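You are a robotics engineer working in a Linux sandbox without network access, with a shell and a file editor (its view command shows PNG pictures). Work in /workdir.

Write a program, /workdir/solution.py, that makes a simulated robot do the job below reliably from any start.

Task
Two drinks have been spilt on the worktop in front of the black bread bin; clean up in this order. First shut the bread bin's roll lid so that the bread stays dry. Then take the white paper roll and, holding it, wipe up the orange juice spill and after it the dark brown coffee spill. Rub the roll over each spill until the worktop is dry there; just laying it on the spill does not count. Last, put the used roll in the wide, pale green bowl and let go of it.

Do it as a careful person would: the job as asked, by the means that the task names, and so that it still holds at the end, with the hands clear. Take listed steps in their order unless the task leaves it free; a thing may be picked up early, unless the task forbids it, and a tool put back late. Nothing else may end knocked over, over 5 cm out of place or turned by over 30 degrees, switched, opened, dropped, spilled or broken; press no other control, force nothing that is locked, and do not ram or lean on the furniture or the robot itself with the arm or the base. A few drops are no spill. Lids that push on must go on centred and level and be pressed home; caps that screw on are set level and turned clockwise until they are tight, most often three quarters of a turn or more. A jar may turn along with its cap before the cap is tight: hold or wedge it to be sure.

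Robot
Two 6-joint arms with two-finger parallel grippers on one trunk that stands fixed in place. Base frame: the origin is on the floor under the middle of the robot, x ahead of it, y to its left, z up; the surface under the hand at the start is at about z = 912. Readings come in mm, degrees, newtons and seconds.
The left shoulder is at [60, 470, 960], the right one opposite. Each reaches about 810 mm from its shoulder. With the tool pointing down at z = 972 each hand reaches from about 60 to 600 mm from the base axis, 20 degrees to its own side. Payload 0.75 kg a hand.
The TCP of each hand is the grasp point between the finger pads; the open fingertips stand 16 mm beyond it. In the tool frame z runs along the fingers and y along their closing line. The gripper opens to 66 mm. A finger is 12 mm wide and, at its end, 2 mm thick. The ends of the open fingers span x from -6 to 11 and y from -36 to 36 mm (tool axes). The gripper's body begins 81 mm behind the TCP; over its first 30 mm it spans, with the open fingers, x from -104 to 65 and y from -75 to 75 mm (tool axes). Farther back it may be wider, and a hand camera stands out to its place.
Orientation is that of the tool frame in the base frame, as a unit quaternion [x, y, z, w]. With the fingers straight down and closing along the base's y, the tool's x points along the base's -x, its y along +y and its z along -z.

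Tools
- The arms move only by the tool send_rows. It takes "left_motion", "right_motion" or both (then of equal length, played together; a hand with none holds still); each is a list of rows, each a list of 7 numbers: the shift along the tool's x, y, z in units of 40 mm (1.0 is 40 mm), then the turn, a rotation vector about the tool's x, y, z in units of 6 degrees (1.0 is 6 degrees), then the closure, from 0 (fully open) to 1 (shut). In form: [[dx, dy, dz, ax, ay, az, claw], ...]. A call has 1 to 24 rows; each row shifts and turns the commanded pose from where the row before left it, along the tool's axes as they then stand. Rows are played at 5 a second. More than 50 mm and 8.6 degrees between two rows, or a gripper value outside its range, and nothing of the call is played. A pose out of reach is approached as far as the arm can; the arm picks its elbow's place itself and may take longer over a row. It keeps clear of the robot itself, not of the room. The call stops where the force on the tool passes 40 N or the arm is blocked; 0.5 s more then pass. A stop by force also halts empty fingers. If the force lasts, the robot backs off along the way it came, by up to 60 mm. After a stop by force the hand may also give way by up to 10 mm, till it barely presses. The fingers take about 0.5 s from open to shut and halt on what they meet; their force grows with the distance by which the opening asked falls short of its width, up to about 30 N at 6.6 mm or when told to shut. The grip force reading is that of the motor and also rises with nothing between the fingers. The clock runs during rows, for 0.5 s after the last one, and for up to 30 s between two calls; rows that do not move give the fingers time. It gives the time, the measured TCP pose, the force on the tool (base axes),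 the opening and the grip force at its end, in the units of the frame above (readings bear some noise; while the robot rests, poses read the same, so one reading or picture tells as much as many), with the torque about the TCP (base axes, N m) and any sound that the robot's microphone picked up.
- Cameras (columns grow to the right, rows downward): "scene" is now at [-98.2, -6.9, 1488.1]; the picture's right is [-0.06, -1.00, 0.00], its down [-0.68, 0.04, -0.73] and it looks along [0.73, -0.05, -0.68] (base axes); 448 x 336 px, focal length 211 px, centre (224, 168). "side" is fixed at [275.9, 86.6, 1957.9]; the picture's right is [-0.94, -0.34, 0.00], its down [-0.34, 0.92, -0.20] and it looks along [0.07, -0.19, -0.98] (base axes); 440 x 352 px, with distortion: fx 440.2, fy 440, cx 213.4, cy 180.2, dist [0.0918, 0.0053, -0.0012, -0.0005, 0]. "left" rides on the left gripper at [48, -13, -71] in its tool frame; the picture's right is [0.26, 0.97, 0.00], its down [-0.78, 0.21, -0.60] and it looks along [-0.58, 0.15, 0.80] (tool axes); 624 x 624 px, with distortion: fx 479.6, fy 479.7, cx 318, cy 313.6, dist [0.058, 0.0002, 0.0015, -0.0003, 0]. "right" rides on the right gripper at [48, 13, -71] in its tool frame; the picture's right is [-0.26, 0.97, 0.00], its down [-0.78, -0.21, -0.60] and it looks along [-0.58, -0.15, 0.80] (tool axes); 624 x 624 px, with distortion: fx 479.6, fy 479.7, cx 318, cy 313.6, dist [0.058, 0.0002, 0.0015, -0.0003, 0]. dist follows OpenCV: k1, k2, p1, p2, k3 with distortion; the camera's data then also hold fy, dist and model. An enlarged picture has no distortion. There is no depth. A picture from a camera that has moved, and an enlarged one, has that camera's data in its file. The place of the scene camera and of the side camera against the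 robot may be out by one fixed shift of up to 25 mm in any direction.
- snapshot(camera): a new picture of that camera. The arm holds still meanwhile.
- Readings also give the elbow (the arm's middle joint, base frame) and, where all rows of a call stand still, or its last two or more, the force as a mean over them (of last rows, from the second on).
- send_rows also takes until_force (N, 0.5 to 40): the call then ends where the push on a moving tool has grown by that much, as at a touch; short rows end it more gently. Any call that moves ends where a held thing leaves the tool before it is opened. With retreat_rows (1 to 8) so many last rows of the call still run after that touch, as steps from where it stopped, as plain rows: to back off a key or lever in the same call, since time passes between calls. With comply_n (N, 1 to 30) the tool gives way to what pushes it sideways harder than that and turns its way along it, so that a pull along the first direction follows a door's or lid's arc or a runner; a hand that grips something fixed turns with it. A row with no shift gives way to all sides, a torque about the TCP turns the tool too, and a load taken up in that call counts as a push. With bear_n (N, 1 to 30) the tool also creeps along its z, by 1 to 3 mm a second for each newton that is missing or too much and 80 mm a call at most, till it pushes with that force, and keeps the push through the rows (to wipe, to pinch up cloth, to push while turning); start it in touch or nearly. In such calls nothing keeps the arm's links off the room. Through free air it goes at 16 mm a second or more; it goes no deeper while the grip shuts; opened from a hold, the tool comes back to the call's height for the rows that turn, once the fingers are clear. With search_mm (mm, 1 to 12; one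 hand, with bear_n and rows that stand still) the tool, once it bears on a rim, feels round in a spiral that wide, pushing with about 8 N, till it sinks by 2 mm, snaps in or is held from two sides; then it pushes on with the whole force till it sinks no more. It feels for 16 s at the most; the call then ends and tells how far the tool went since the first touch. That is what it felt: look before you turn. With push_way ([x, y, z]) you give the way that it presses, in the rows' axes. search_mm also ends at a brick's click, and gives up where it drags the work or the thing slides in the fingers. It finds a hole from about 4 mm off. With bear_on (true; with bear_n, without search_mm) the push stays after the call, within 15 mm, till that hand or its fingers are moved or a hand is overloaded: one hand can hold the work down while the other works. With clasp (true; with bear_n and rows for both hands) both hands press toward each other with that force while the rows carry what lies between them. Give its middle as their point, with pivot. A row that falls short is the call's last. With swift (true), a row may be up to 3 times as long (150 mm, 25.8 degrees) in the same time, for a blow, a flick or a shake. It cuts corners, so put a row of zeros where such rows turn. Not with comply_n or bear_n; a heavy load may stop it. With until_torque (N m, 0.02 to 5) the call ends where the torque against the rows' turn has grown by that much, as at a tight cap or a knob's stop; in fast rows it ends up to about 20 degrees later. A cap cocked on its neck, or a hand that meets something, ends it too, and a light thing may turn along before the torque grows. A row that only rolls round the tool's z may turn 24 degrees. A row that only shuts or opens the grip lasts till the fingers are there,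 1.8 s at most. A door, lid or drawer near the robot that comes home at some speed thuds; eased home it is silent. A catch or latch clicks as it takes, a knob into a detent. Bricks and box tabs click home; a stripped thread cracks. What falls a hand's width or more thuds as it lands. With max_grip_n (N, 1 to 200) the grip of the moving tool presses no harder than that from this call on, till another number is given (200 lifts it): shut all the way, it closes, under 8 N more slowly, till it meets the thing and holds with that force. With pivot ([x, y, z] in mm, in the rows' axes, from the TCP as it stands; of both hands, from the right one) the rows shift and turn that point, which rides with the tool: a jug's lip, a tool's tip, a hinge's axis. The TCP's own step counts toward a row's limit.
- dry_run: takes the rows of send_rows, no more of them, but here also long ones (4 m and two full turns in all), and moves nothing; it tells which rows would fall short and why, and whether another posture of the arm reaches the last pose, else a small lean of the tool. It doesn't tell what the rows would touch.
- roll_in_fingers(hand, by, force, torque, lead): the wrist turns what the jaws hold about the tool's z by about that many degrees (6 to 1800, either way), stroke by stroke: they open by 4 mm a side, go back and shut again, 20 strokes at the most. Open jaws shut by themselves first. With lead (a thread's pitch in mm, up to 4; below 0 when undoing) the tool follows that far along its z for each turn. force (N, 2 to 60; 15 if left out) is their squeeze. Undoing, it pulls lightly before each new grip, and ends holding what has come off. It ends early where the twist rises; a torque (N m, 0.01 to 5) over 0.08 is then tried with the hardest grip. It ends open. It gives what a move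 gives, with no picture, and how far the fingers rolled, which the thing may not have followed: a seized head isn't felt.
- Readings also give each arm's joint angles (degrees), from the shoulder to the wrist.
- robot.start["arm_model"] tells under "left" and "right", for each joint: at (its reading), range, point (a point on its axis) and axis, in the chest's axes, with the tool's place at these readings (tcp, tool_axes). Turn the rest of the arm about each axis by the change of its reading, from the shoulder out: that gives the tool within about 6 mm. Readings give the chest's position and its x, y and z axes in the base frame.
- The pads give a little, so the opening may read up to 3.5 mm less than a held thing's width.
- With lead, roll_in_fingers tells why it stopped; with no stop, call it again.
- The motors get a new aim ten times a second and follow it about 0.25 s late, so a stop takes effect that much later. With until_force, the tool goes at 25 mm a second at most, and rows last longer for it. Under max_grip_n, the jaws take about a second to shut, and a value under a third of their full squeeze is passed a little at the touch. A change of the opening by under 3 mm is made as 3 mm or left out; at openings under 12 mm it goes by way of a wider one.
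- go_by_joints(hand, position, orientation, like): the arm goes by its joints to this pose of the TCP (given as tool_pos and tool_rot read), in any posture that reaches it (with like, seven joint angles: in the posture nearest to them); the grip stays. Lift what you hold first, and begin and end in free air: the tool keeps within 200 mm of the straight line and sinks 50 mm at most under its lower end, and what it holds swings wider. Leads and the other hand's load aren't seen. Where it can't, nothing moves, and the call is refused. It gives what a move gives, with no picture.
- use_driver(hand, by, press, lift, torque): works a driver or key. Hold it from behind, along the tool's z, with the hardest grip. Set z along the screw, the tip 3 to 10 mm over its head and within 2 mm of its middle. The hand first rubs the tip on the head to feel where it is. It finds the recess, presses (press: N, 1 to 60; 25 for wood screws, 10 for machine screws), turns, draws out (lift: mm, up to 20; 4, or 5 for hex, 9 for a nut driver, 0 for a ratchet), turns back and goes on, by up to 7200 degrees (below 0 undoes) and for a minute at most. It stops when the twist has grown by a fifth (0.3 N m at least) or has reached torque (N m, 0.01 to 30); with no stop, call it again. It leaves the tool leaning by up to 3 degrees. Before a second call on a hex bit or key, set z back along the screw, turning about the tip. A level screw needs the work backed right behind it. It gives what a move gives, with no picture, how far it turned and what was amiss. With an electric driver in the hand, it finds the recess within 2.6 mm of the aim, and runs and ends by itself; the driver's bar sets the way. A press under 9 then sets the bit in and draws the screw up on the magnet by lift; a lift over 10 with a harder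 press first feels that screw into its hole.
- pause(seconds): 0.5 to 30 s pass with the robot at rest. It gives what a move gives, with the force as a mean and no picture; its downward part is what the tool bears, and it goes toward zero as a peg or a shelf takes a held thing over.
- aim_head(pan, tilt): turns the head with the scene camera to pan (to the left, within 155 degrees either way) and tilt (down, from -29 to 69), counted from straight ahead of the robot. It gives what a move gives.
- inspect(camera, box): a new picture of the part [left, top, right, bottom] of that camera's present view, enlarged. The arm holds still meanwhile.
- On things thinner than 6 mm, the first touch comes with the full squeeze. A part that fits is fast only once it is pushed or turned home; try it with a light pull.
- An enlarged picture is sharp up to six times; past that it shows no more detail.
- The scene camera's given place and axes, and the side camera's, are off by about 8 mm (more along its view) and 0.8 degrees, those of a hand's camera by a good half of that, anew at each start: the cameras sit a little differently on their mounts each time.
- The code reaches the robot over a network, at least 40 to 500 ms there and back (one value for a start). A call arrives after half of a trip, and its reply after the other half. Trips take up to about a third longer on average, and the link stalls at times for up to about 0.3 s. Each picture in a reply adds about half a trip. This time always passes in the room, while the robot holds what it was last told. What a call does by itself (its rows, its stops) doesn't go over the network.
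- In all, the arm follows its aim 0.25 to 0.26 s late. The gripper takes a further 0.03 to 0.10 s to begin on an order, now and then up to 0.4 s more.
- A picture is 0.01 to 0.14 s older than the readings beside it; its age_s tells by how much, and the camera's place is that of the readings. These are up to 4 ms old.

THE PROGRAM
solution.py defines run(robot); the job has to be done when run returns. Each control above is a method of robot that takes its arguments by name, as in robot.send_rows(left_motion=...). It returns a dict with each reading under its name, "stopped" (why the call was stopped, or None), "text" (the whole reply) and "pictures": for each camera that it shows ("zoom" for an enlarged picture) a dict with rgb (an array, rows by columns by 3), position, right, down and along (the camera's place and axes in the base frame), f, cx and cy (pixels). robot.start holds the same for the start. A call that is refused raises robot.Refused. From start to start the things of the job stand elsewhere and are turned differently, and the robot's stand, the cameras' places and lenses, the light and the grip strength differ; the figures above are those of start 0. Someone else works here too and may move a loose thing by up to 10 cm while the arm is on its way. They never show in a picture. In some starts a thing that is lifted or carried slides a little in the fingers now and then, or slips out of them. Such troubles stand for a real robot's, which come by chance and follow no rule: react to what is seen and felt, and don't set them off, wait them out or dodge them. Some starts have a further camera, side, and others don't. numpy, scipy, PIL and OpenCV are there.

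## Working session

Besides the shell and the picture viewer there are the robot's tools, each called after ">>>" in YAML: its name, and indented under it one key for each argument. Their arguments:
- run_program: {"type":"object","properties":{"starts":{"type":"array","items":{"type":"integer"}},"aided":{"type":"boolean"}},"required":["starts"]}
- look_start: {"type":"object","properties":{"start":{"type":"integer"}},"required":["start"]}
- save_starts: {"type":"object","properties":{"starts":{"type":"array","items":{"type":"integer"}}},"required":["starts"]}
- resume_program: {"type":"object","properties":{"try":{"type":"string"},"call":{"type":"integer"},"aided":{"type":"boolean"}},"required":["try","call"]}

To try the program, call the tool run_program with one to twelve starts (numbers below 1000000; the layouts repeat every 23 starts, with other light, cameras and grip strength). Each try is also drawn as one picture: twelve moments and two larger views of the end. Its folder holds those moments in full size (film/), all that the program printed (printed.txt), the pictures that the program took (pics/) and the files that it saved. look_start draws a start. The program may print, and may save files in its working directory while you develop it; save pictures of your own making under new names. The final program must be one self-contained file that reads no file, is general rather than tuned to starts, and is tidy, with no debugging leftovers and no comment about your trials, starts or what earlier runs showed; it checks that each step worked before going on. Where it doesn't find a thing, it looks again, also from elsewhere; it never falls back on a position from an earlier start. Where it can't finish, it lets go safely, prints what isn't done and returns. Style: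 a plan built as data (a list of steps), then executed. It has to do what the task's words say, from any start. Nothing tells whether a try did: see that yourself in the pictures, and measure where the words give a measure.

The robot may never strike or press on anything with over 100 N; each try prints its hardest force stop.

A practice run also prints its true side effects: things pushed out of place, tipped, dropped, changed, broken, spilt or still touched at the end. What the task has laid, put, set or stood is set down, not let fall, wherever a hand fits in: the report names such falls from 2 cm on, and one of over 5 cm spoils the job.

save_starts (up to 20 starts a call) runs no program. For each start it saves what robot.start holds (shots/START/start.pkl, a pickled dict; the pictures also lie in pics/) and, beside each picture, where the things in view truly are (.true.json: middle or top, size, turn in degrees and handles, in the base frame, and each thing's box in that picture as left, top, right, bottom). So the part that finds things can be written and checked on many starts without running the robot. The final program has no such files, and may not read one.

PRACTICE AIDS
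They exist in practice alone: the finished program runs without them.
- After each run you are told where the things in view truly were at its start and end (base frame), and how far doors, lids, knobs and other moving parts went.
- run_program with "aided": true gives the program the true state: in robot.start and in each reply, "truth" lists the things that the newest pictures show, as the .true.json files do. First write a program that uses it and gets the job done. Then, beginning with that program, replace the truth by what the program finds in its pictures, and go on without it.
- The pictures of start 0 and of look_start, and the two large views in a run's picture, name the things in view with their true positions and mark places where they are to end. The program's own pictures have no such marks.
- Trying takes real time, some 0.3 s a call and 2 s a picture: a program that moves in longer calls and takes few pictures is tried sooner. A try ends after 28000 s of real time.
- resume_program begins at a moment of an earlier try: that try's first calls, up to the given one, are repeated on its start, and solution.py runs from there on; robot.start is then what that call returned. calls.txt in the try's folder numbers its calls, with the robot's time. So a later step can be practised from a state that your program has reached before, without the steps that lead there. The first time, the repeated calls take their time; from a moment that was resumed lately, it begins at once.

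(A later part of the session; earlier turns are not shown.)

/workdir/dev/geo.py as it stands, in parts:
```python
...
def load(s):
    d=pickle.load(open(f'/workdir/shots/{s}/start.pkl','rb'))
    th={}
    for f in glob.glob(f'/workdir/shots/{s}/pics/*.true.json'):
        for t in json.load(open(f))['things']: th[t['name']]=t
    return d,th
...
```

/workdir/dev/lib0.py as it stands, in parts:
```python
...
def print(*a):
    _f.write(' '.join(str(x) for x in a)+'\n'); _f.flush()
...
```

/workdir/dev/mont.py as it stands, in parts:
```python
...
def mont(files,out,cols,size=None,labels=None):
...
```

```bash
cd /workdir; cat dev/geo.py dev/mont.py dev/show.py dev/t4.py dev/t5.py dev/kin.py
```

```text
import numpy as np, cv2, pickle, json, glob
def project(cam,P):
    P=np.asarray(P,float); d=P-np.asarray(cam['position'])
    x=d@np.asarray(cam['right']);y=d@np.asarray(cam['down']);z=d@np.asarray(cam['along'])
    x=x/z;y=y/z
    if cam.get('dist') is not None:
        k1,k2,p1,p2,k3=cam['dist'];r2=x*x+y*y;g=1+k1*r2+k2*r2**2+k3*r2**3
        x,y=x*g+2*p1*x*y+p2*(r2+2*x*x),y*g+p1*(r2+2*y*y)+2*p2*x*y
    return np.stack([cam['cx']+cam['f']*x,cam['cy']+cam.get('fy',cam['f'])*y],-1)
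def ortho(cam,z,x0=200,x1=850,y0=-400,y1=200,s=1.0):
    xs=np.arange(x1,x0,-s);ys=np.arange(y1,y0,-s)
    X,Y=np.meshgrid(xs,ys,indexing='ij')
    uv=project(cam,np.stack([X,Y,np.full_like(X,z)],-1)).astype(np.float32)
    im=cv2.remap(cam['rgb'],uv[...,0]-.5,uv[...,1]-.5,cv2.INTER_CUBIC)
    return im
def grid(im,x0=200,x1=850,y0=-400,y1=200,s=1.0,step=50):
    im=im.copy()
    for x in range(int(np.ceil(x0/step))*step,int(x1)+1,step):
        r=int((x1-x)/s); 
        im[min(r,im.shape[0]-1),::4]=(255,0,0); cv2.putText(im,str(x),(2,r-2),0,.35,(255,255,0))
    for y in range(int(np.ceil(y0/step))*step,int(y1)+1,step):
        c=int((y1-y)/s); im[::4,min(c,im.shape[1]-1)]=(255,0,0); cv2.putText(im,str(y),(c+2,10),0,.35,(255,255,0))
    return im
def load(s):
    d=pickle.load(open(f'/workdir/shots/{s}/start.pkl','rb'))
    th={}
    for f in glob.glob(f'/workdir/shots/{s}/pics/*.true.json'):
        for t in json.load(open(f))['things']: th[t['name']]=t
    return d,th
def loadpic(p):
    from PIL import Image
    c=json.load(open(p[:-4]+'.json')); c['rgb']=np.array(Image.open(p).convert('RGB'))
    for k in ('position','right','down','along'): c[k]=np.array(c[k])
    return c
import sys
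from PIL import Image, ImageDraw
def mont(files,out,cols,size=None,labels=None):
    ims=[Image.open(f).convert('RGB') if isinstance(f,str) else f for f in files]
    if size: ims=[i.resize(size,Image.LANCZOS) for i in ims]
    w=max(i.width for i in ims);h=max(i.height for i in ims)
    rows=(len(ims)+cols-1)//cols
    M=Image.new('RGB',(w*cols,h*rows))
    for k,i in enumerate(ims):
        M.paste(i,((k%cols)*w,(k//cols)*h))
        l=labels[k] if labels else (files[k] if isinstance(files[k],str) else str(k))
        ImageDraw.Draw(M).text(((k%cols)*w+3,(k//cols)*h+3),l[-40:],fill=(255,255,0))
    M.save(out)
if __name__=='__main__':
    out=sys.argv[1];cols=int(sys.argv[2]);w=int(sys.argv[3])
    f=sys.argv[4:]
    i=Image.open(f[0])
    mont(f,out,cols,(w,int(w*i.height/i.width)))
import sys,glob,os; sys.path.insert(0,'/workdir/dev')
from mont import mont; from PIL import Image
# usage: show.py rundir pattern cols width [first last]
d=sorted(glob.glob('/workdir/runs/'+sys.argv[1]+'*'))[-1]
fs=sorted(f for p in sys.argv[2].split(',') for f in glob.glob(d+'/pics/*'+p+'*.png'))
cols=int(sys.argv[3]);w=int(sys.argv[4])
if len(sys.argv)>5: fs=fs[int(sys.argv[5]):int(sys.argv[6])]
ims=[]
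for f in fs:
    i=Image.open(f).convert('RGB'); ims.append(i.resize((w,int(w*i.height/i.width)),Image.LANCZOS))
mont(ims,'/workdir/dev/m1.png',cols,labels=[os.path.basename(f) for f in fs])
import sys; sys.path.insert(0,'dev')
from geo import *; from PIL import Image
from scipy.optimize import least_squares
from scipy import ndimage as ndi
np.set_printoptions(precision=1,suppress=True,linewidth=200)
def rays(c,uv):
    K=np.array([[c['f'],0,c['cx']],[0,c.get('fy',c['f']),c['cy']],[0,0,1]])
    n=cv2.undistortPoints(np.asarray(uv,float).reshape(-1,1,2),K,np.array(c.get('dist',[0]*5),float)).reshape(-1,2)
    return n[:,:1]*c['right']+n[:,1:]*c['down']+c['along']
for n,seed in(('016',(400,62)),('020',(405,100)),('023',(425,145))):
    c=loadpic(f'runs/006_start1/pics/{n}_right.png'); g=cv2.GaussianBlur(c['rgb'].mean(2),(0,0),1)
    lab,_=ndi.label(g<185); m=lab==lab[seed[1],seed[0]]
    ct=max(cv2.findContours(m.astype(np.uint8),0,1)[0],key=len)[:,0]+.5
    r=rays(c,ct); P=c['position']+r*((1012-c['position'][2])/r[:,2])[:,None]
    f=least_squares(lambda x:np.hypot(P[:,0]-x[0],P[:,1]-x[1])-x[2],[410,20,18],loss='soft_l1')
    print(n,c['position'],f.x,f.fun.std().round(2))
    for rad in (18.5,):
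        def res(x):
            P=c['position']+r*((x[2]-c['position'][2])/r[:,2])[:,None]; return np.hypot(P[:,0]-x[0],P[:,1]-x[1])-rad
        f=least_squares(res,[410,20,1012],loss='soft_l1'); print('   ',f.x)
c=loadpic('runs/006_start1/pics/024_zoom.png')
im=ortho(c,1012,310,510,-80,120,.25); Image.fromarray(grid(im,310,510,-80,120,.25,10)).save('dev/m1.png')
import sys; sys.path.insert(0,'dev')
from geo import *; from PIL import Image; from mont import mont
from scipy.optimize import least_squares, minimize
from scipy import ndimage as ndi
from scipy.spatial.transform import Rotation as Rot
np.set_printoptions(precision=2,suppress=True,linewidth=200)
def model(gap,sl=(.17,.135),x0=-4,x1=6.5):
    P=[];Q=[]
    for sg,s in zip((-1,1),sl):
        y=sg*gap/2
        for L in np.linspace(1,36,24): P.append([x0-s*L,y,16-L]);Q.append([-1,0,s])
        for x in np.linspace(x0+.7,x1-.7,16): P.append([x,y,16]);Q.append([0,0,1])
    return np.array(P),np.array(Q)
def calib(c,gap,**kw):
    g=np.log(cv2.GaussianBlur(c['rgb'].astype(np.float32),(0,0),1.2).mean(2)+12)
    P,Q=model(gap,**kw)
    a=project(c,P);n=project(c,P+Q*.5)-a
    # image normals
    T=np.cross(Q,[0,1,0]); t=project(c,P+T*.5)-a; t/=np.linalg.norm(t,axis=1)[:,None]
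    n=n-(n*t).sum(1)[:,None]*t; n/=np.linalg.norm(n,axis=1)[:,None]
    def score(D,w):
        uv=project(c,P[None]-D[:,None])-.5
        f=lambda u:ndi.map_coordinates(g,[u[...,1],u[...,0]],order=1,mode='nearest')
        return np.tanh(np.abs(f(uv+n*w)-f(uv-n*w))/.35).mean(1)
    best=np.zeros(3)
    for span,step,w in((12,1,3),(1.5,.25,1.5)):
        r=np.arange(-span,span+.01,step); D=best+np.stack(np.meshgrid(r,r,r),-1).reshape(-1,3)
        s=score(D,w); best=D[s.argmax()]
    return best,s.max(),project(c,P-best)
if __name__=='__main__':
  ims=[];B=[]
  for s in range(32):
    d,th=load(s); p=d['pictures']['right']; R=Rot.from_quat(d['right_tool_rot']).as_matrix(); t=np.array(d['right_tool_pos'])
    c=dict(p,position=R.T@(p['position']-t),right=R.T@p['right'],down=R.T@p['down'],along=R.T@p['along'])
    b,sc,uv=calib(c,d['right_finger_gap']); print(s,c['position'].round(1),b,sc.round(2),end=' | ' if s%2==0 else '\n'); B.append(b+c['position'])
    im=((c['rgb']/255)**.6*255).astype(np.uint8).copy()
    for u in uv: cv2.circle(im,(int(u[0]),int(u[1])),1,(255,0,0),-1)
    ims.append(Image.fromarray(im[120:520]))
  print(np.mean(B,0),np.std(B,0))
  mont(ims[:12],'dev/m1.png',4,(468,300))
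import numpy as np
from scipy.spatial.transform import Rotation as Rot
class Kin:
    def __init__(s,m,chest=np.array([0,0,960.])):
        s.idx=[i for i in range(7) if np.linalg.norm(m['axis'][i])>.5]
        s.at=np.array(m['at'])[s.idx]; s.pt=np.array(m['point'])[s.idx]+chest; ax=np.array(m['axis'])[s.idx]; s.ax=ax/np.linalg.norm(ax,axis=1)[:,None]
        s.tcp=np.array(m['tcp'])+chest; s.R=Rot.from_matrix(np.array(m['tool_axes']).T).as_matrix()
    def fk(s,q):
        R=np.eye(3);t=np.zeros(3);A=[];P=[]
        for a,p,d in zip(s.ax,s.pt,q-s.at):
            A.append(R@a);P.append(R@p+t)
            Q=Rot.from_rotvec(a*d,degrees=True).as_matrix(); t=t+R@(p-Q@p); R=R@Q
        tcp=R@s.tcp+t; A=np.array(A);P=np.array(P)
        J=np.vstack([np.cross(A,tcp-P).T,A.T])
        return tcp,R@s.R,J
    def ik(s,p,R,q):
        q=q.copy()
        for i in range(30):
            t,Q,J=s.fk(q); e=np.r_[p-t,Rot.from_matrix(R@Q.T).as_rotvec()]
            q+=np.degrees(np.linalg.solve(J,e))
            if np.abs(e).max()<1e-4: break
        return q
```

```bash
cd /workdir; cat > dev/t6.py <<'E'
import sys; sys.path.insert(0,'dev')
from geo import *; from mont import mont; from PIL import Image
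S=[4,7,8,15,16,18,33,35]
D={s:pickle.load(open(f'runs/011_start{s}/data.pkl','rb')) for s in S}
def sheet(tags,ss,cols,w):
    ims=[];lb=[]
    for s in ss:
        for t in tags:
            i=Image.fromarray(D[s][t]['pic']['rgb']); ims.append(i.resize((w,int(w*i.height/i.width)),Image.LANCZOS)); lb.append(f'{s} {t}')
    mont(ims,'dev/m1.png',cols,labels=lb)
if __name__=='__main__':
    sheet(sys.argv[1].split(','),S if len(sys.argv)<5 else [int(x) for x in sys.argv[4].split(',')],int(sys.argv[2]),int(sys.argv[3]))
E
python3 dev/t6.py over 3 600; python3 -c "
import pickle
D=pickle.load(open('runs/011_start4/data.pkl','rb'))
for k,v in D.items(): print(k,v['pic']['rgb'].shape,v['pic']['f'],v['pic']['cx'],v['pic']['cy'],list(v['pic']))
for t in D['over']['truth']: print(t)
"
```

```text
start (624, 624, 3) 479.6 318.0 313.6 ['position', 'right', 'down', 'along', 'f', 'cx', 'cy', 'fy', 'dist', 'model', 'age_s', 'rgb']
wide (336, 448, 3) 220.0 224.0 168.0 ['position', 'right', 'down', 'along', 'f', 'cx', 'cy', 'age_s', 'rgb']
over (336, 448, 3) 535.6 198.4 180.2 ['position', 'right', 'down', 'along', 'f', 'cx', 'cy', 'age_s', 'rgb']
bin (336, 448, 3) 912.5 182.5 373.3 ['position', 'right', 'down', 'along', 'f', 'cx', 'cy', 'age_s', 'rgb']
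h130 (624, 624, 3) 479.6 318.0 313.6 ['position', 'right', 'down', 'along', 'f', 'cx', 'cy', 'fy', 'dist', 'model', 'age_s', 'rgb']
h35 (624, 624, 3) 479.6 318.0 313.6 ['position', 'right', 'down', 'along', 'f', 'cx', 'cy', 'fy', 'dist', 'model', 'age_s', 'rgb']
h0 (624, 624, 3) 479.6 318.0 313.6 ['position', 'right', 'down', 'along', 'f', 'cx', 'cy', 'fy', 'dist', 'model', 'age_s', 'rgb']
shut (336, 448, 3) 912.5 182.5 373.3 ['position', 'right', 'down', 'along', 'f', 'cx', 'cy', 'age_s', 'rgb']
roll (336, 448, 3) 1048.4 400.3 139.4 ['position', 'right', 'down', 'along', 'f', 'cx', 'cy', 'age_s', 'rgb']
r120 (624, 624, 3) 479.6 318.0 313.6 ['position', 'right', 'down', 'along', 'f', 'cx', 'cy', 'fy', 'dist', 'model', 'age_s', 'rgb']
r50 (624, 624, 3) 479.6 318.0 313.6 ['position', 'right', 'down', 'along', 'f', 'cx', 'cy', 'fy', 'dist', 'model', 'age_s', 'rgb']
{'name': 'bread bin roll', 'centre': [772.0, -225.0, 1076.0], 'handles': [[677.0, -225.0, 1083.0]], 'moves': 'turns', 'axis': [0.0, 1.0, 0.0], 'pivot': [765.0, -225.0, 942.0], 'now': 48.0, 'shut_open': [0.0, 68.0]}
{'name': 'toilet roll', 'centre': [394.0, -9.0, 962.0], 'size': [104.0, 104.0, 100.0], 'yaw': 149.0, 'tilt': 0, 'foot_top_z': [912.0, 1012.0]}
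{'name': 'pasta bowl4', 'top': [340.0, -220.0, 919.0], 'size': [95.0, 95.0], 'yaw': 0.0}
{'name': 'checked tea towel', 'centre': [368.0, 340.0, 982.0], 'corners': [[371.0, 463.0, 1003.0], [349.0, 465.0, 969.0], [354.0, 224.0, 1023.0], [377.0, 214.0, 931.0]], 'top_z': 1025.0, 'own_corners': [[377.0, 214.0, 931.0], [393.0, 426.0, 920.0], [349.0, 465.0, 969.0], [361.0, 234.0, 941.0]], 'lies_open': 0.25}
{'name': 'food tub', 'centre': [485.0, 413.0, 978.0], 'size': [146.0, 101.0, 100.0], 'yaw': 0.0, 'tilt': 1, 'foot_top_z': [927.0, 1029.0]}
{'name': 'food tub', 'centre': [485.0, 415.0, 961.0], 'size': [160.0, 115.0, 75.0], 'yaw': 0.0, 'tilt': 1, 'foot_top_z': [923.0, 1000.0]}
{'name': 'pasta bowl', 'centre': [340.0, -220.0, 935.0], 'size': [210.0, 205.0, 47.0], 'yaw': 0.0, 'tilt': 0, 'foot_top_z': [912.0, 959.0]}
{'name': 'glass', 'centre': [538.0, 253.0, 978.0], 'size': [72.0, 70.0, 110.0], 'yaw': 0.0, 'tilt': 176, 'foot_top_z': [920.0, 1036.0]}
{'name': 'dish rack', 'centre': [577.0, 345.0, 976.0], 'size': [446.0, 335.0, 120.0], 'yaw': 0.0, 'tilt': 0, 'foot_top_z': [914.0, 1037.0], 'handles': [[789.0, 345.0, 1026.0]]}
{'name': 'dish brush', 'centre': [677.0, 595.0, 1030.0], 'size': [42.0, 42.0, 225.0], 'yaw': 1.0, 'tilt': 16, 'foot_top_z': [914.0, 1146.0], 'handles': [[675.0, 596.0, 1037.0]]}
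{'name': 'mixing bowl', 'centre': [650.0, 417.0, 983.0], 'size': [140.0, 136.0, 115.0], 'yaw': 0.0, 'tilt': 179, 'foot_top_z': [924.0, 1041.0]}
{'name': 'washing machine start button', 'centre': [249.0, -394.0, 776.0], 'handles': [[247.0, -394.0, 776.0]], 'moves': 'slides', 'axis': [1.0, 0.0, 0.0], 'now': -0.0, 'shut_open': [0.0, 2.0]}
{'name': 'oven function knob', 'centre': [268.0, -600.0, 788.0], 'handles': [[265.0, -600.0, 788.0]], 'moves': 'turns', 'axis': [1.0, 0.0, 0.0], 'pivot': [282.0, -600.0, 788.0], 'now': 0.0, 'shut_open': [0.0, 270.0]}
{'name': 'washing machine power button', 'centre': [249.0, -339.0, 776.0], 'handles': [[247.0, -339.0, 776.0]], 'moves': 'slides', 'axis': [1.0, 0.0, 0.0], 'now': -0.0, 'shut_open': [0.0, 2.0]}
{'name': 'large frying pan', 'centre': [592.0, -580.0, 954.0], 'size': [432.0, 270.0, 72.0], 'yaw': 154.0, 'tilt': 0, 'foot_top_z': [918.0, 990.0], 'handles': [[454.0, -512.0, 972.0]]}
{'name': 'bottle brush', 'centre': [720.0, 553.0, 1032.0], 'size': [42.0, 42.0, 225.0], 'yaw': 0.0, 'tilt': 9, 'foot_top_z': [917.0, 1148.0], 'handles': [[721.0, 553.0, 1040.0]]}
```

View /workdir/dev/m1.png

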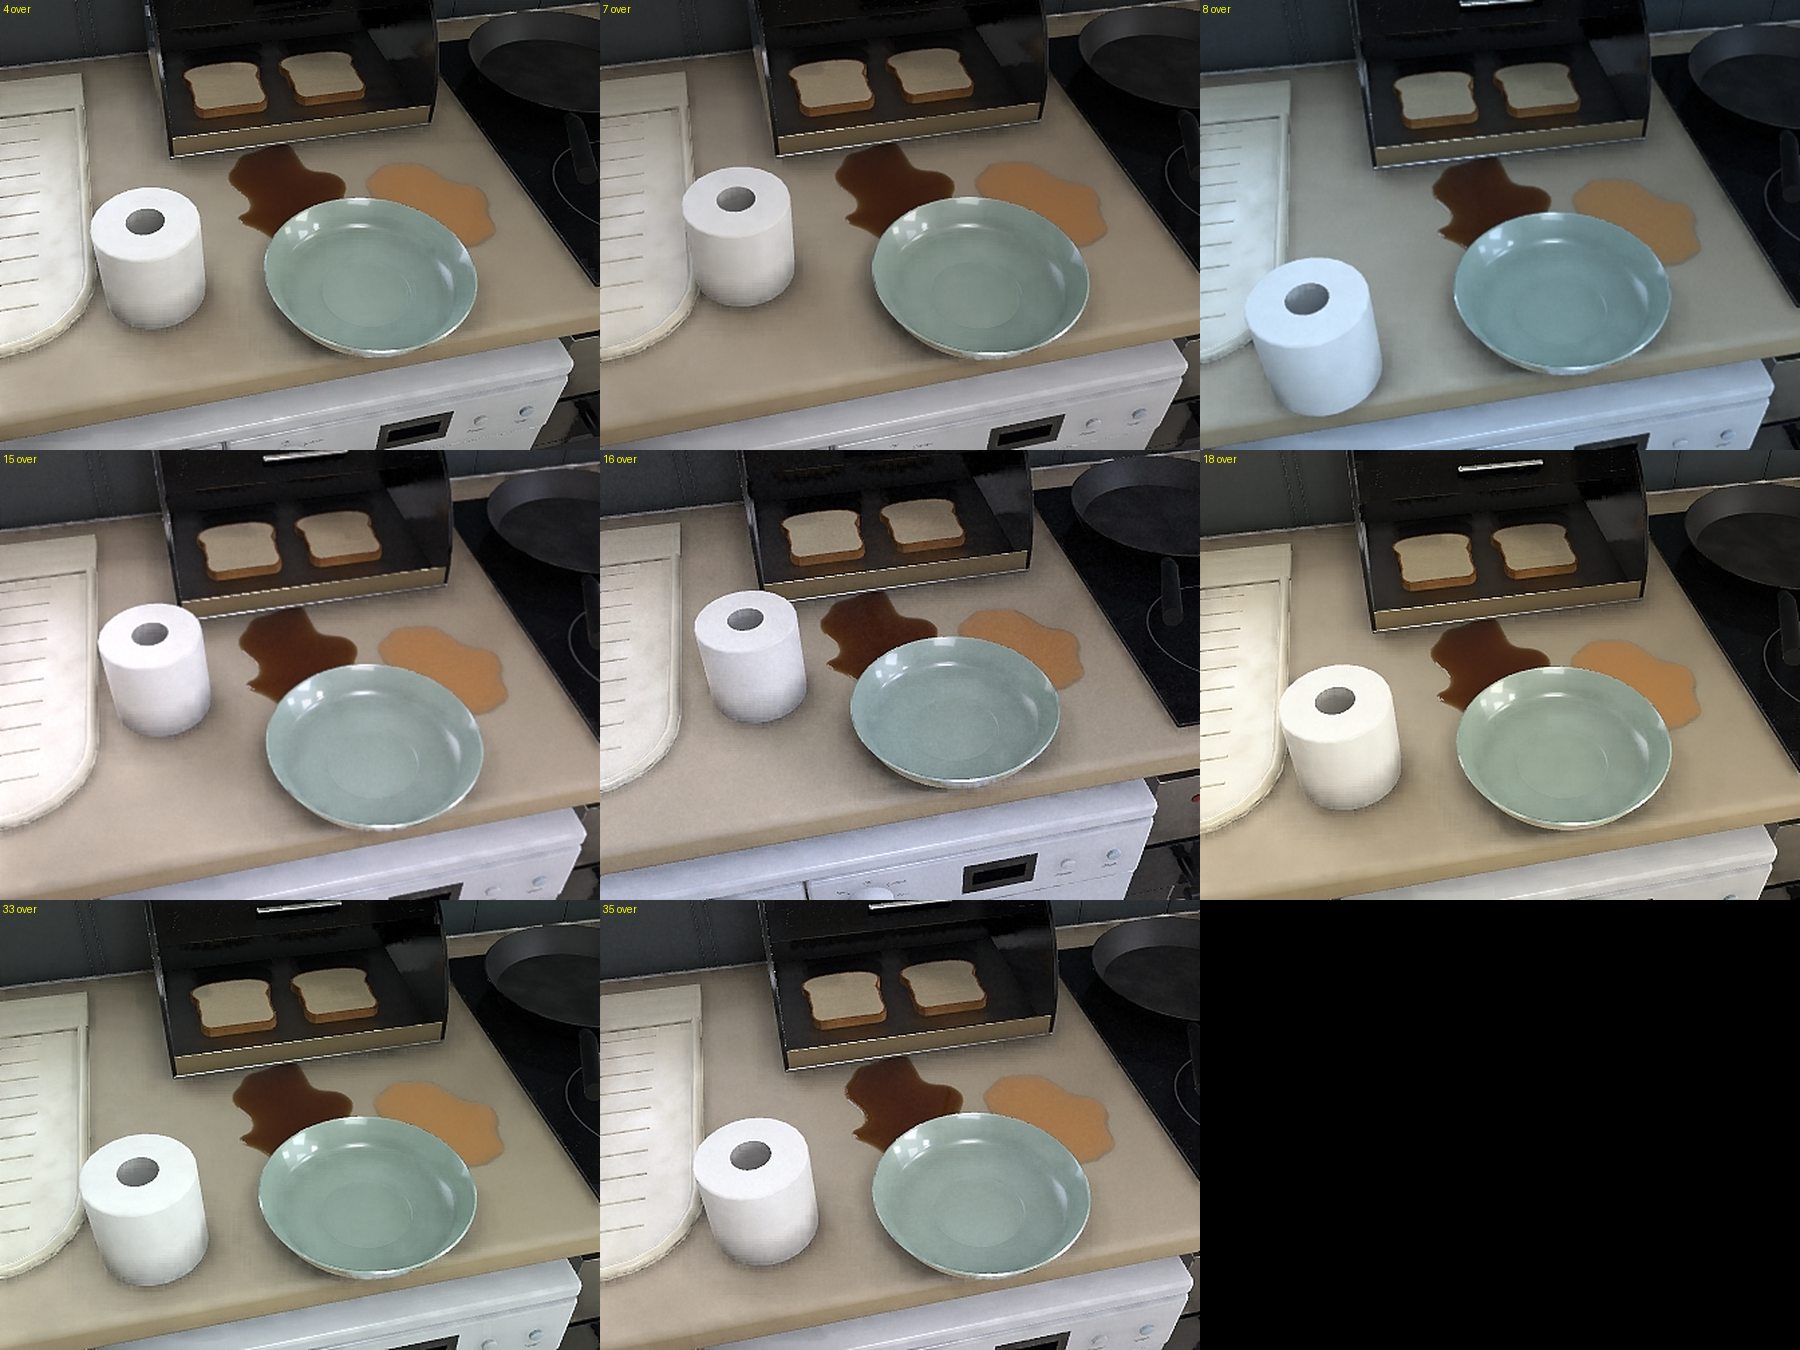

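```bash
cd /workdir; python3 dev/t6.py bin,shut 4 448 4,8,15,16,18,33; cp dev/m1.png dev/m2.png;  python3 dev/t6.py h130,h35,h0,r120,r50 5 380 4,8,16,35
```

```text
(no output)
```

View /workdir/dev/m2.png

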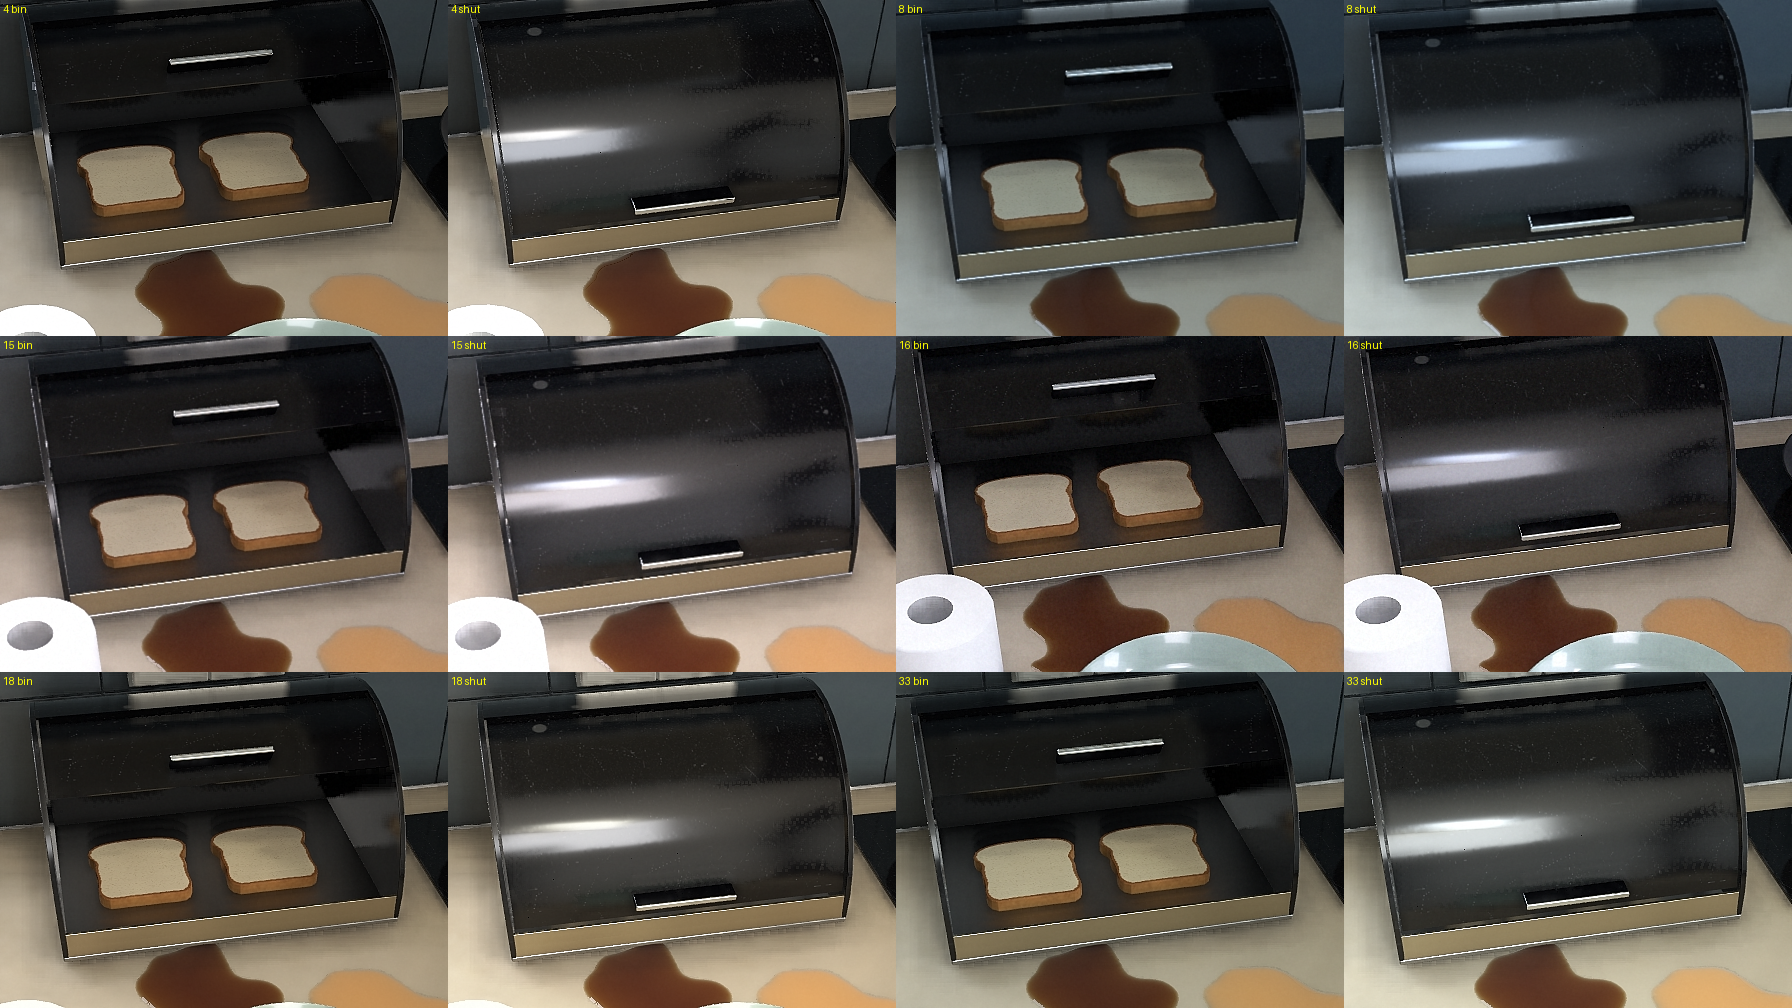

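View /workdir/dev/m1.png

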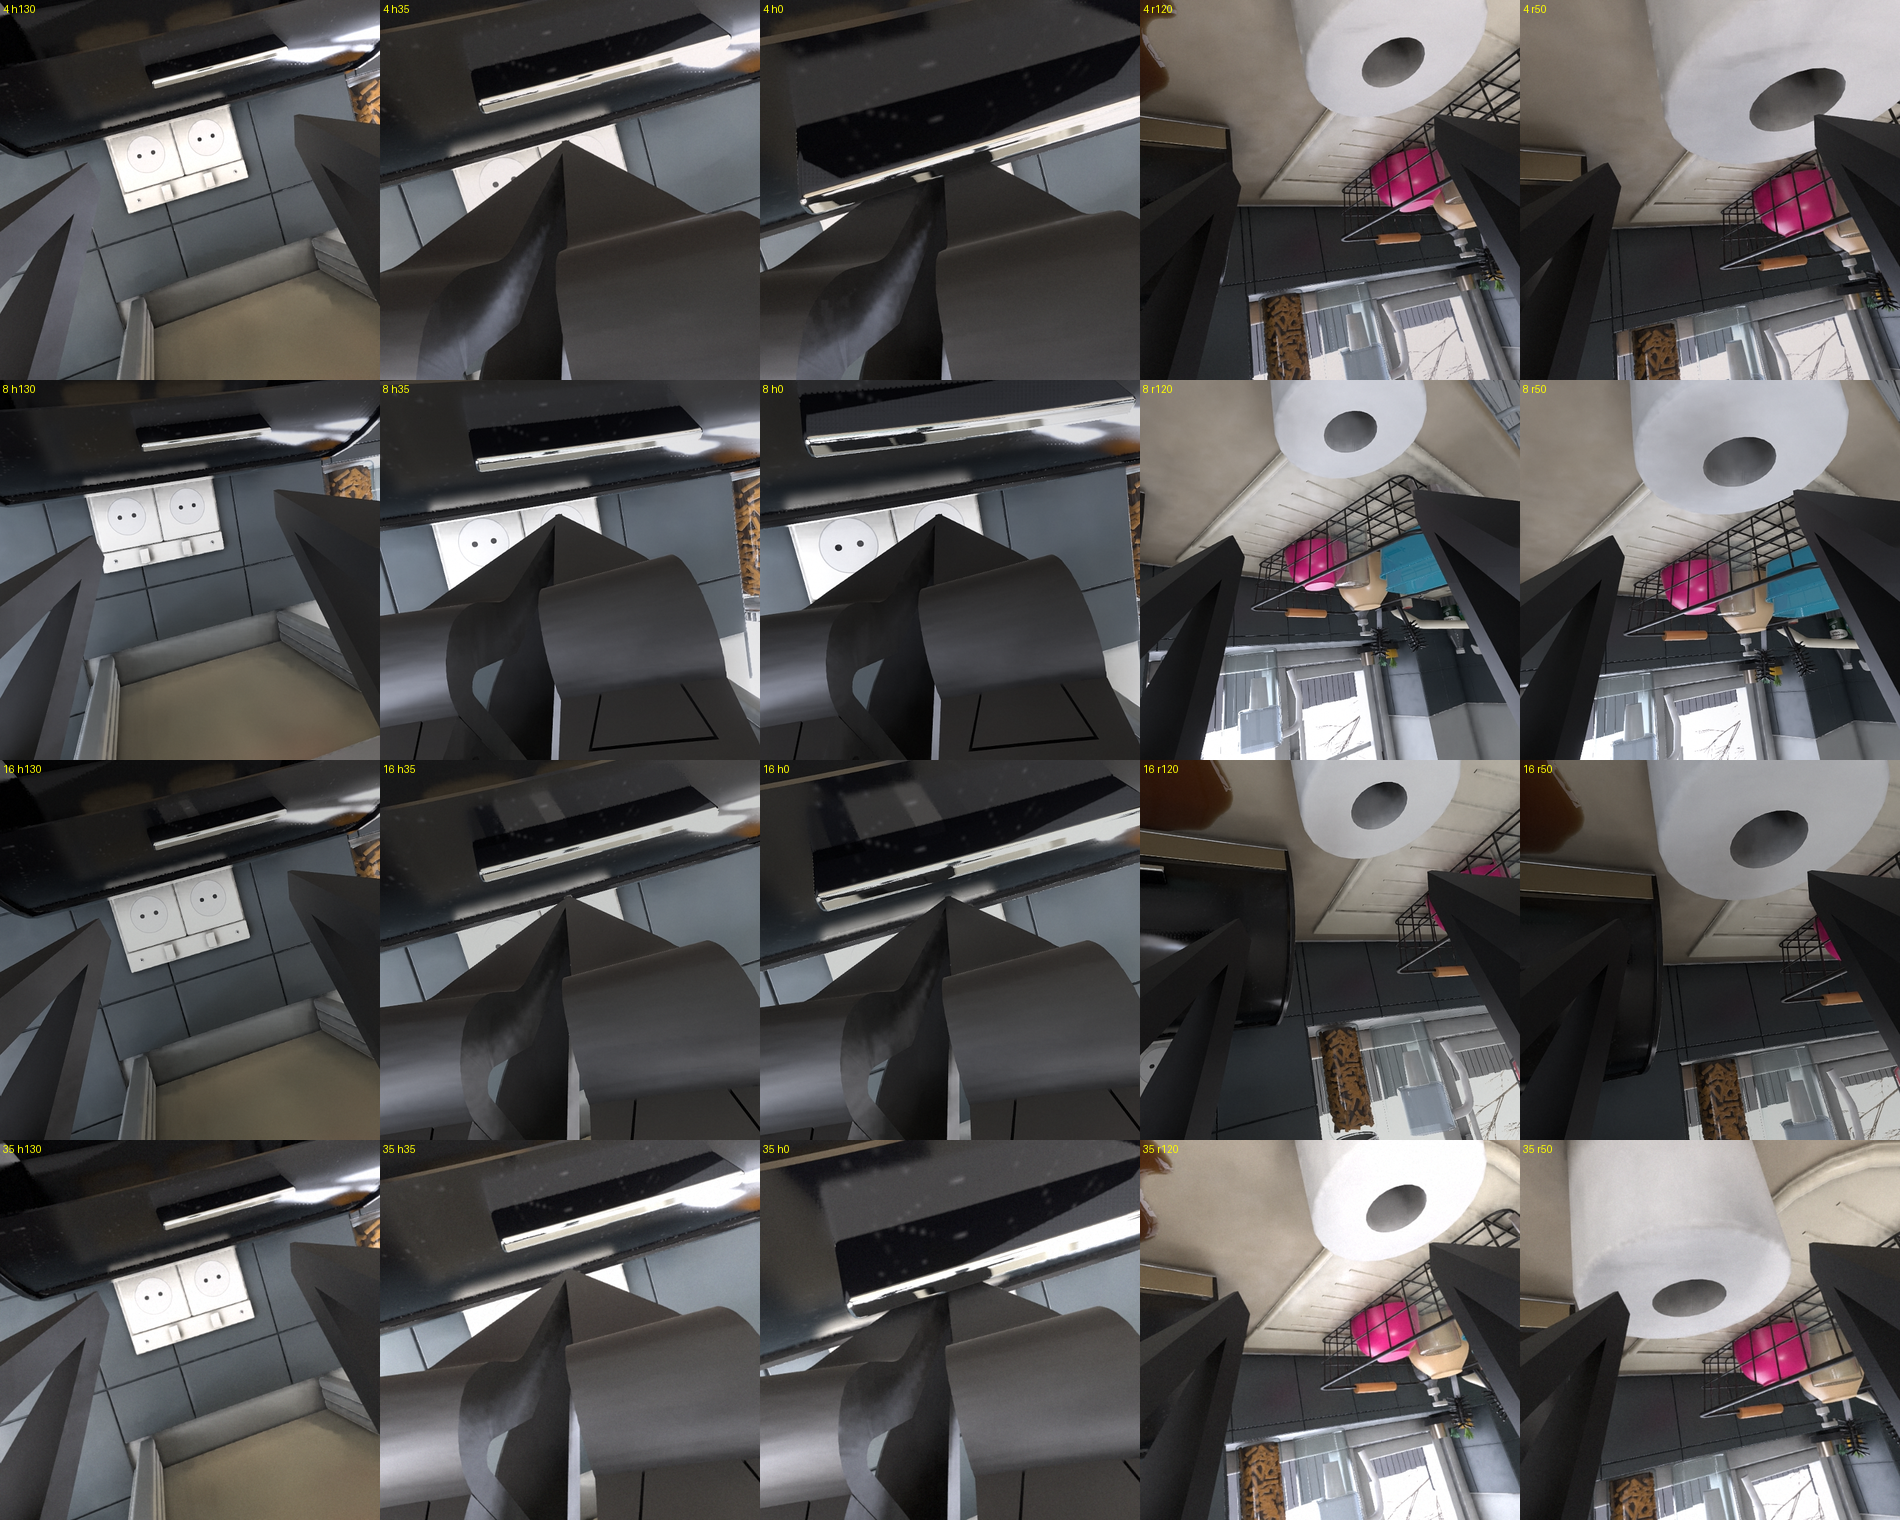

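```bash
cd /workdir; python3 - <<'E'
import sys; sys.path.insert(0,'dev')
from geo import *
for s in range(23):
    d,th=load(s); r=th['toilet roll']['centre']; b=th['pasta bowl']['centre']; l=th['bread bin roll']
    print(s,r[:2],'reach %.0f'%np.hypot(r[0]-60,r[1]+470),'bowl',b[:2],'piv',l['pivot'][:2],l['now'],l['axis'][0],'rtool',np.round(d['right_tool_pos']),np.round(d['left_tool_pos']),d['head pan, tilt'])
E
ls runs/010_start1/pics runs/009_start1/pics | head -60; cat dev/e8.py; head -c 2500 runs/011_start8/log.txt
```

```text
0 [354.0, 58.0] reach 604 bowl [340.0, -170.0] piv [765.0, -175.0] 48.0 0.0 rtool [ 309. -283. 1190.] [ 300.  470. 1187.] [-3.6, 42.8]
1 [410.0, 20.0] reach 602 bowl [390.0, -170.0] piv [815.0, -175.0] 48.0 0.0 rtool [ 297. -192. 1189.] [ 301.  470. 1185.] [1.8, 37.5]
2 [366.0, 52.0] reach 605 bowl [397.0, -162.0] piv [815.0, -175.0] 48.0 0.0 rtool [ 296. -194. 1189.] [ 301.  470. 1185.] [-18.2, 42.3]
3 [482.0, 41.0] reach 663 bowl [390.0, -170.0] piv [815.0, -175.0] 48.0 0.0 rtool [ 277. -221. 1189.] [ 300.  470. 1186.] [-6.0, 42.4]
4 [394.0, -9.0] reach 569 bowl [340.0, -220.0] piv [765.0, -225.0] 48.0 0.0 rtool [ 283. -308. 1190.] [ 300.  470. 1188.] [-21.5, 38.2]
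5 [324.0, -1.0] reach 538 bowl [340.0, -170.0] piv [765.0, -175.0] 48.0 0.0 rtool [ 309. -282. 1189.] [ 301.  470. 1185.] [-17.0, 42.7]
6 [353.0, 33.0] reach 582 bowl [340.0, -170.0] piv [765.0, -175.0] 48.0 0.0 rtool [ 297. -193. 1188.] [ 301.  470. 1184.] [-15.6, 37.4]
7 [428.0, 3.0] reach 599 bowl [340.0, -220.0] piv [765.0, -225.0] 48.0 0.0 rtool [ 296. -296. 1190.] [ 301.  470. 1186.] [-9.3, 32.2]
8 [362.0, 62.0] reach 612 bowl [390.0, -170.0] piv [815.0, -175.0] 48.0 0.0 rtool [ 287. -208. 1189.] [ 300.  470. 1186.] [-3.0, 35.2]
9 [419.0, 32.0] reach 617 bowl [390.0, -173.0] piv [815.0, -175.0] 48.0 0.0 rtool [ 269. -231. 1190.] [ 301.  470. 1188.] [2.3, 45.1]
10 [403.0, 39.0] reach 614 bowl [390.0, -170.0] piv [815.0, -175.0] 48.0 0.0 rtool [ 302. -187. 1189.] [ 301.  470. 1186.] [-0.3, 35.2]
11 [404.0, 39.0] reach 614 bowl [390.0, -170.0] piv [815.0, -175.0] 48.0 0.0 rtool [ 296. -196. 1188.] [ 301.  470. 1186.] [-13.8, 43.9]
12 [375.0, 40.0] reach 599 bowl [340.0, -170.0] piv [765.0, -175.0] 48.0 0.0 rtool [ 274. -225. 1189.] [ 301.  470. 1185.] [5.4, 41.5]
13 [415.0, 44.0] reach 625 bowl [390.0, -170.0] piv [815.0, -175.0] 48.0 0.0 rtool [ 293. -200. 1189.] [ 301.  470. 1186.] [-14.5, 42.8]
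14 [382.0, 80.0] reach 637 bowl [390.0, -170.0] piv [815.0, -175.0] 48.0 0.0 rtool [ 304. -184. 1189.] [ 301.  470. 1187.] [-1.2, 39.7]
15 [477.0, 29.0] reach 650 bowl [340.0, -170.0] piv [765.0, -175.0] 48.0 0.0 rtool [ 275. -223. 1189.] [ 301.  471. 1185.] [-18.7, 38.9]
16 [506.0, 14.0] reach 658 bowl [396.0, -179.0] piv [815.0, -175.0] 48.0 0.0 rtool [ 274. -225. 1189.] [ 301.  470. 1186.] [-21.1, 30.5]
17 [474.0, 48.0] reach 663 bowl [390.0, -170.0] piv [815.0, -175.0] 48.0 0.0 rtool [ 293. -199. 1189.] [ 301.  470. 1186.] [-10.3, 44.2]
18 [394.0, 36.0] reach 606 bowl [356.0, -175.0] piv [765.0, -175.0] 48.0 0.0 rtool [ 281. -216. 1189.] [ 301.  470. 1186.] [-8.5, 34.2]
19 [504.0, 30.0] reach 669 bowl [390.0, -170.0] piv [815.0, -175.0] 48.0 0.0 rtool [ 277. -221. 1189.] [ 301.  470. 1184.] [-9.8, 45.1]
20 [455.0, 27.0] reach 635 bowl [340.0, -170.0] piv [765.0, -175.0] 48.0 0.0 rtool [ 274. -224. 1189.] [ 301.  470. 1185.] [-0.9, 43.3]
21 [389.0, 54.0] reach 619 bowl [390.0, -170.0] piv [815.0, -175.0] 48.0 0.0 rtool [ 303. -185. 1188.] [ 300.  470. 1185.] [-12.3, 40.2]
22 [384.0, 41.0] reach 605 bowl [348.0, -163.0] piv [765.0, -175.0] 48.0 0.0 rtool [ 281. -215. 1189.] [ 300.  470. 1188.] [-14.3, 37.2]
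runs/009_start1/pics:
092_zoom.json
092_zoom.png
097_zoom.json
097_zoom.png
104_zoom.json
104_zoom.png
107_zoom.json
107_zoom.png
110_zoom.json
110_zoom.png
112_zoom.json
112_zoom.png
114_zoom.json
114_zoom.png
121_zoom.json
121_zoom.png
122_zoom.json
122_zoom.png
123_zoom.json
123_zoom.png
130_zoom.json
130_zoom.png
131_zoom.json
131_zoom.png

runs/010_start1/pics:
133_zoom.json
133_zoom.png
136_zoom.json
136_zoom.png
138_zoom.json
138_zoom.png
141_zoom.json
141_zoom.png
143_zoom.json
143_zoom.png
147_zoom.json
147_zoom.png
151_zoom.json
151_zoom.png
154_zoom.json
154_zoom.png
156_zoom.json
156_zoom.png
158_zoom.json
158_zoom.png
162_zoom.json
162_zoom.png
163_zoom.json
163_zoom.png
def run(robot):
    a=Arm(robot); a.claw=1; sc=pickle.load(open('/workdir/shots/1/start.pkl','rb'))['pictures']['scene']
    R=tool_R(25,35,0); down=fl(R.T@[0,0,-1]); a.R=R; a.p=np.array([583.,-303,1025])
    off=np.array([13.,-23.,0])
    def at(x,y): return np.array([x+off[0],y+off[1],a.p[2]])
    def look(tag):
        r=zoom_at(robot,sc,[640,-130,912],130); t=tr(r,'toilet roll'); print(tag,t,tr(r,'pasta bowl'),tr(r,'bread bin'),'tcp-roll',a.meas()[0]-t[0])
    def rub(pts,tag,step=8):
        r=a.go([(at(*p),R) for p in pts],step=step,tag=tag,bear_n=3,push_way=down); print(extra(r))
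    rub([(585,-200),(595,-140)],'go')
    for x in (604,609,614,619):
        rub([(x,-140)]*4,'x%d'%x,step=2); r=robot.inspect(camera='side',box=[80,130,180,210]); print(tr(r,'toilet roll'))
    rub([(612,-160),(612,-130),(612,-150)],'along',step=4)
    rub([(570,-280)],'away'); look('along')
    rub([(585,-200),(600,-80),(615,-80)],'left')
    for x,y in ((620,-80),(625,-85),(625,-100),(622,-115)):
        rub([(x,y)]*4,'x%d'%x,step=2); r=robot.inspect(camera='side',box=[80,130,180,210]); print(tr(r,'toilet roll'))
    rub([(590,-110),(570,-280)],'away'); look('along');robot.inspect(camera='left',box=[250,200,450,400])
park t 2.4 cmd [ 300. -470. 1190.] err [ 2.6 -0.2 -2.2] rot err [0.5 0.8 0.2] F [9.5, 0.2, 10.9] gap 66.1 0.1 J [-0.8, -29.4, 0.0, 94.6, 0.9, 95.6, -0.7]  pics []
pre t 7.3 cmd [ 603.4 -224.5 1156.9] err [-2.6 -3.8 -2.3] rot err [ 0.1  0.9 -0.3] F [-15.1, -8.7, -6.4] gap 66.1 0.0 J [26.6, 11.7, 0.0, 76.5, -14.5, 31.9, 17.0]  pics []
pre t 8.9 cmd [ 696.6 -198.6 1125.4] err [-2.9  0.4 -1.7] rot err [ 0.2  0.7 -0.1] F [-26.3, -11.8, -10.9] gap 0.0 26.2 J [25.0, 34.3, 0.0, 47.1, -9.9, 37.8, 11.5]  pics []
pre3 t 11.2 cmd [ 746.5 -189.  1090.8] err [-16.1  -0.6  29.4] rot err [ 0.7 -0.2 -0.1] F [-1.1, -0.5, 2.6] gap 0.0 25.7 J [24.2, 52.4, 0.0, 14.6, -6.8, 50.9, 7.7]  pics []
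arc58 t 13.1 cmd [ 721.6 -189.  1081.5] err [-11.2   0.8   0.5] rot err [-0.5  2.3 -0.1] F [32.7, 15.7, 8.9] gap 0.0 25.6 J [25.2, 40.2, 0.0, 43.7, -10.4, 37.0, 12.2]  pics []
["right joints allow a turn about the tool's z of: [160.0, -180.0]"] 
arc48 t 14.9 cmd [ 700.3 -189.  1065.4] err [-10.6  -1.   -0. ] rot err [-0.6  2.2 -0.3] F [26.9, 13.5, 4.5] gap 0.0 25.7 J [26.1, 34.4, 0.0, 57.1, -14.6, 30.0, 17.0]  pics []
["right joints allow a turn about the tool's z of: [160.0, -190.0]"] ([782.0, -175.0, 1072.0], None, None, 30.8)
arc38 t 16.8 cmd [ 682.1 -189.  1045.9] err [-11.1  -1.7   1.7] rot err [-0.7  2.1 -0.4] F [23.2, 12.2, 2.2] gap 0.0 25.9 J [27.0, 30.6, 0.0, 67.1, -20.0, 24.3, 23.1]  pics []
["right joints allow a turn about the tool's z of: [150.0, -200.0]"] 
arc28 t 18.6 cmd [ 667.6 -189.  1023.5] err [-11.2  -1.9   2.8] rot err [-0.7  2.1 -0.5] F [21.5, 12.1, 0.2] gap 0.0 25.8 J [27.8, 28.6, 0.0, 74.6, -27.4, 19.5, 31.1]  pics []
["right joints allow a turn about the tool's z of: [140.0, -200.0]"] ([746.0, -175.0, 1057.0], None, None, 14.0)
arc20 t 20.3 cmd [ 658.9 -189.  1004. ] err [-12.2  -2.4   2.3] rot err [-0.8  2.1 -0.4] F [19.5, 11.7, -2.2] gap 0.0 25.9 J [28.2, 27.9, 0.0, 79.6, -35.7, 16.1, 39.9]  pics []
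["right joints allow a turn about the tool's z of: [130.0, -210.0]"] 
arc12 t 21.9 cmd [ 653.  -189.   983.5] err [-12.8  -1.9   8.5] rot err [-0.6  1.7 -0.5] F [14.9, 8.9, -3.1] gap 0.0 25.3 J [28.7, 27.8, 0.0, 83.1, -46.5, 13.5, 51.2]  pics []
["right joints allow a turn about the tool's z of: [120.0, -230.0]"] 
away t 26.6 cmd [ 300. -470. 1190.] err [-13.3  -3.1  18. ] rot err [0.7 0.8 0.1] F [2.5, 0.9, -9.4] gap 65.8 0.1 J [-1.9, -30.3, 0.0, 90.9, 1.3, 100.3, -1.5]  pics []
([720.0, -175.0, 1037.0], None, None, -0.0) None
pre t 31.2 cmd [ 347.4   -7.4 1106. ] e
```

```bash
cd /workdir; ls runs/007_start1/pics runs/008_start1/pics | grep png | tr '\n' ' '; python3 dev/show.py 007 zoom,right,scene 4 448 0 12; cp dev/m1.png dev/m2.png; python3 dev/show.py 008 zoom,right,scene,left 4 448 0 12
```

```text
025_zoom.png 029_right.png 032_right.png 035_right.png 036_zoom.png 038_right.png 039_zoom.png 042_right.png 045_zoom.png 046_right.png 049_zoom.png 052_zoom.png 053_right.png 055_zoom.png 056_right.png 058_right.png 065_zoom.png 066_left.png 070_zoom.png 071_left.png 074_zoom.png 075_left.png 079_zoom.png 080_left.png 084_zoom.png 085_left.png 088_zoom.png 089_left.png 090_zoom.png 091_zoom.png 
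```

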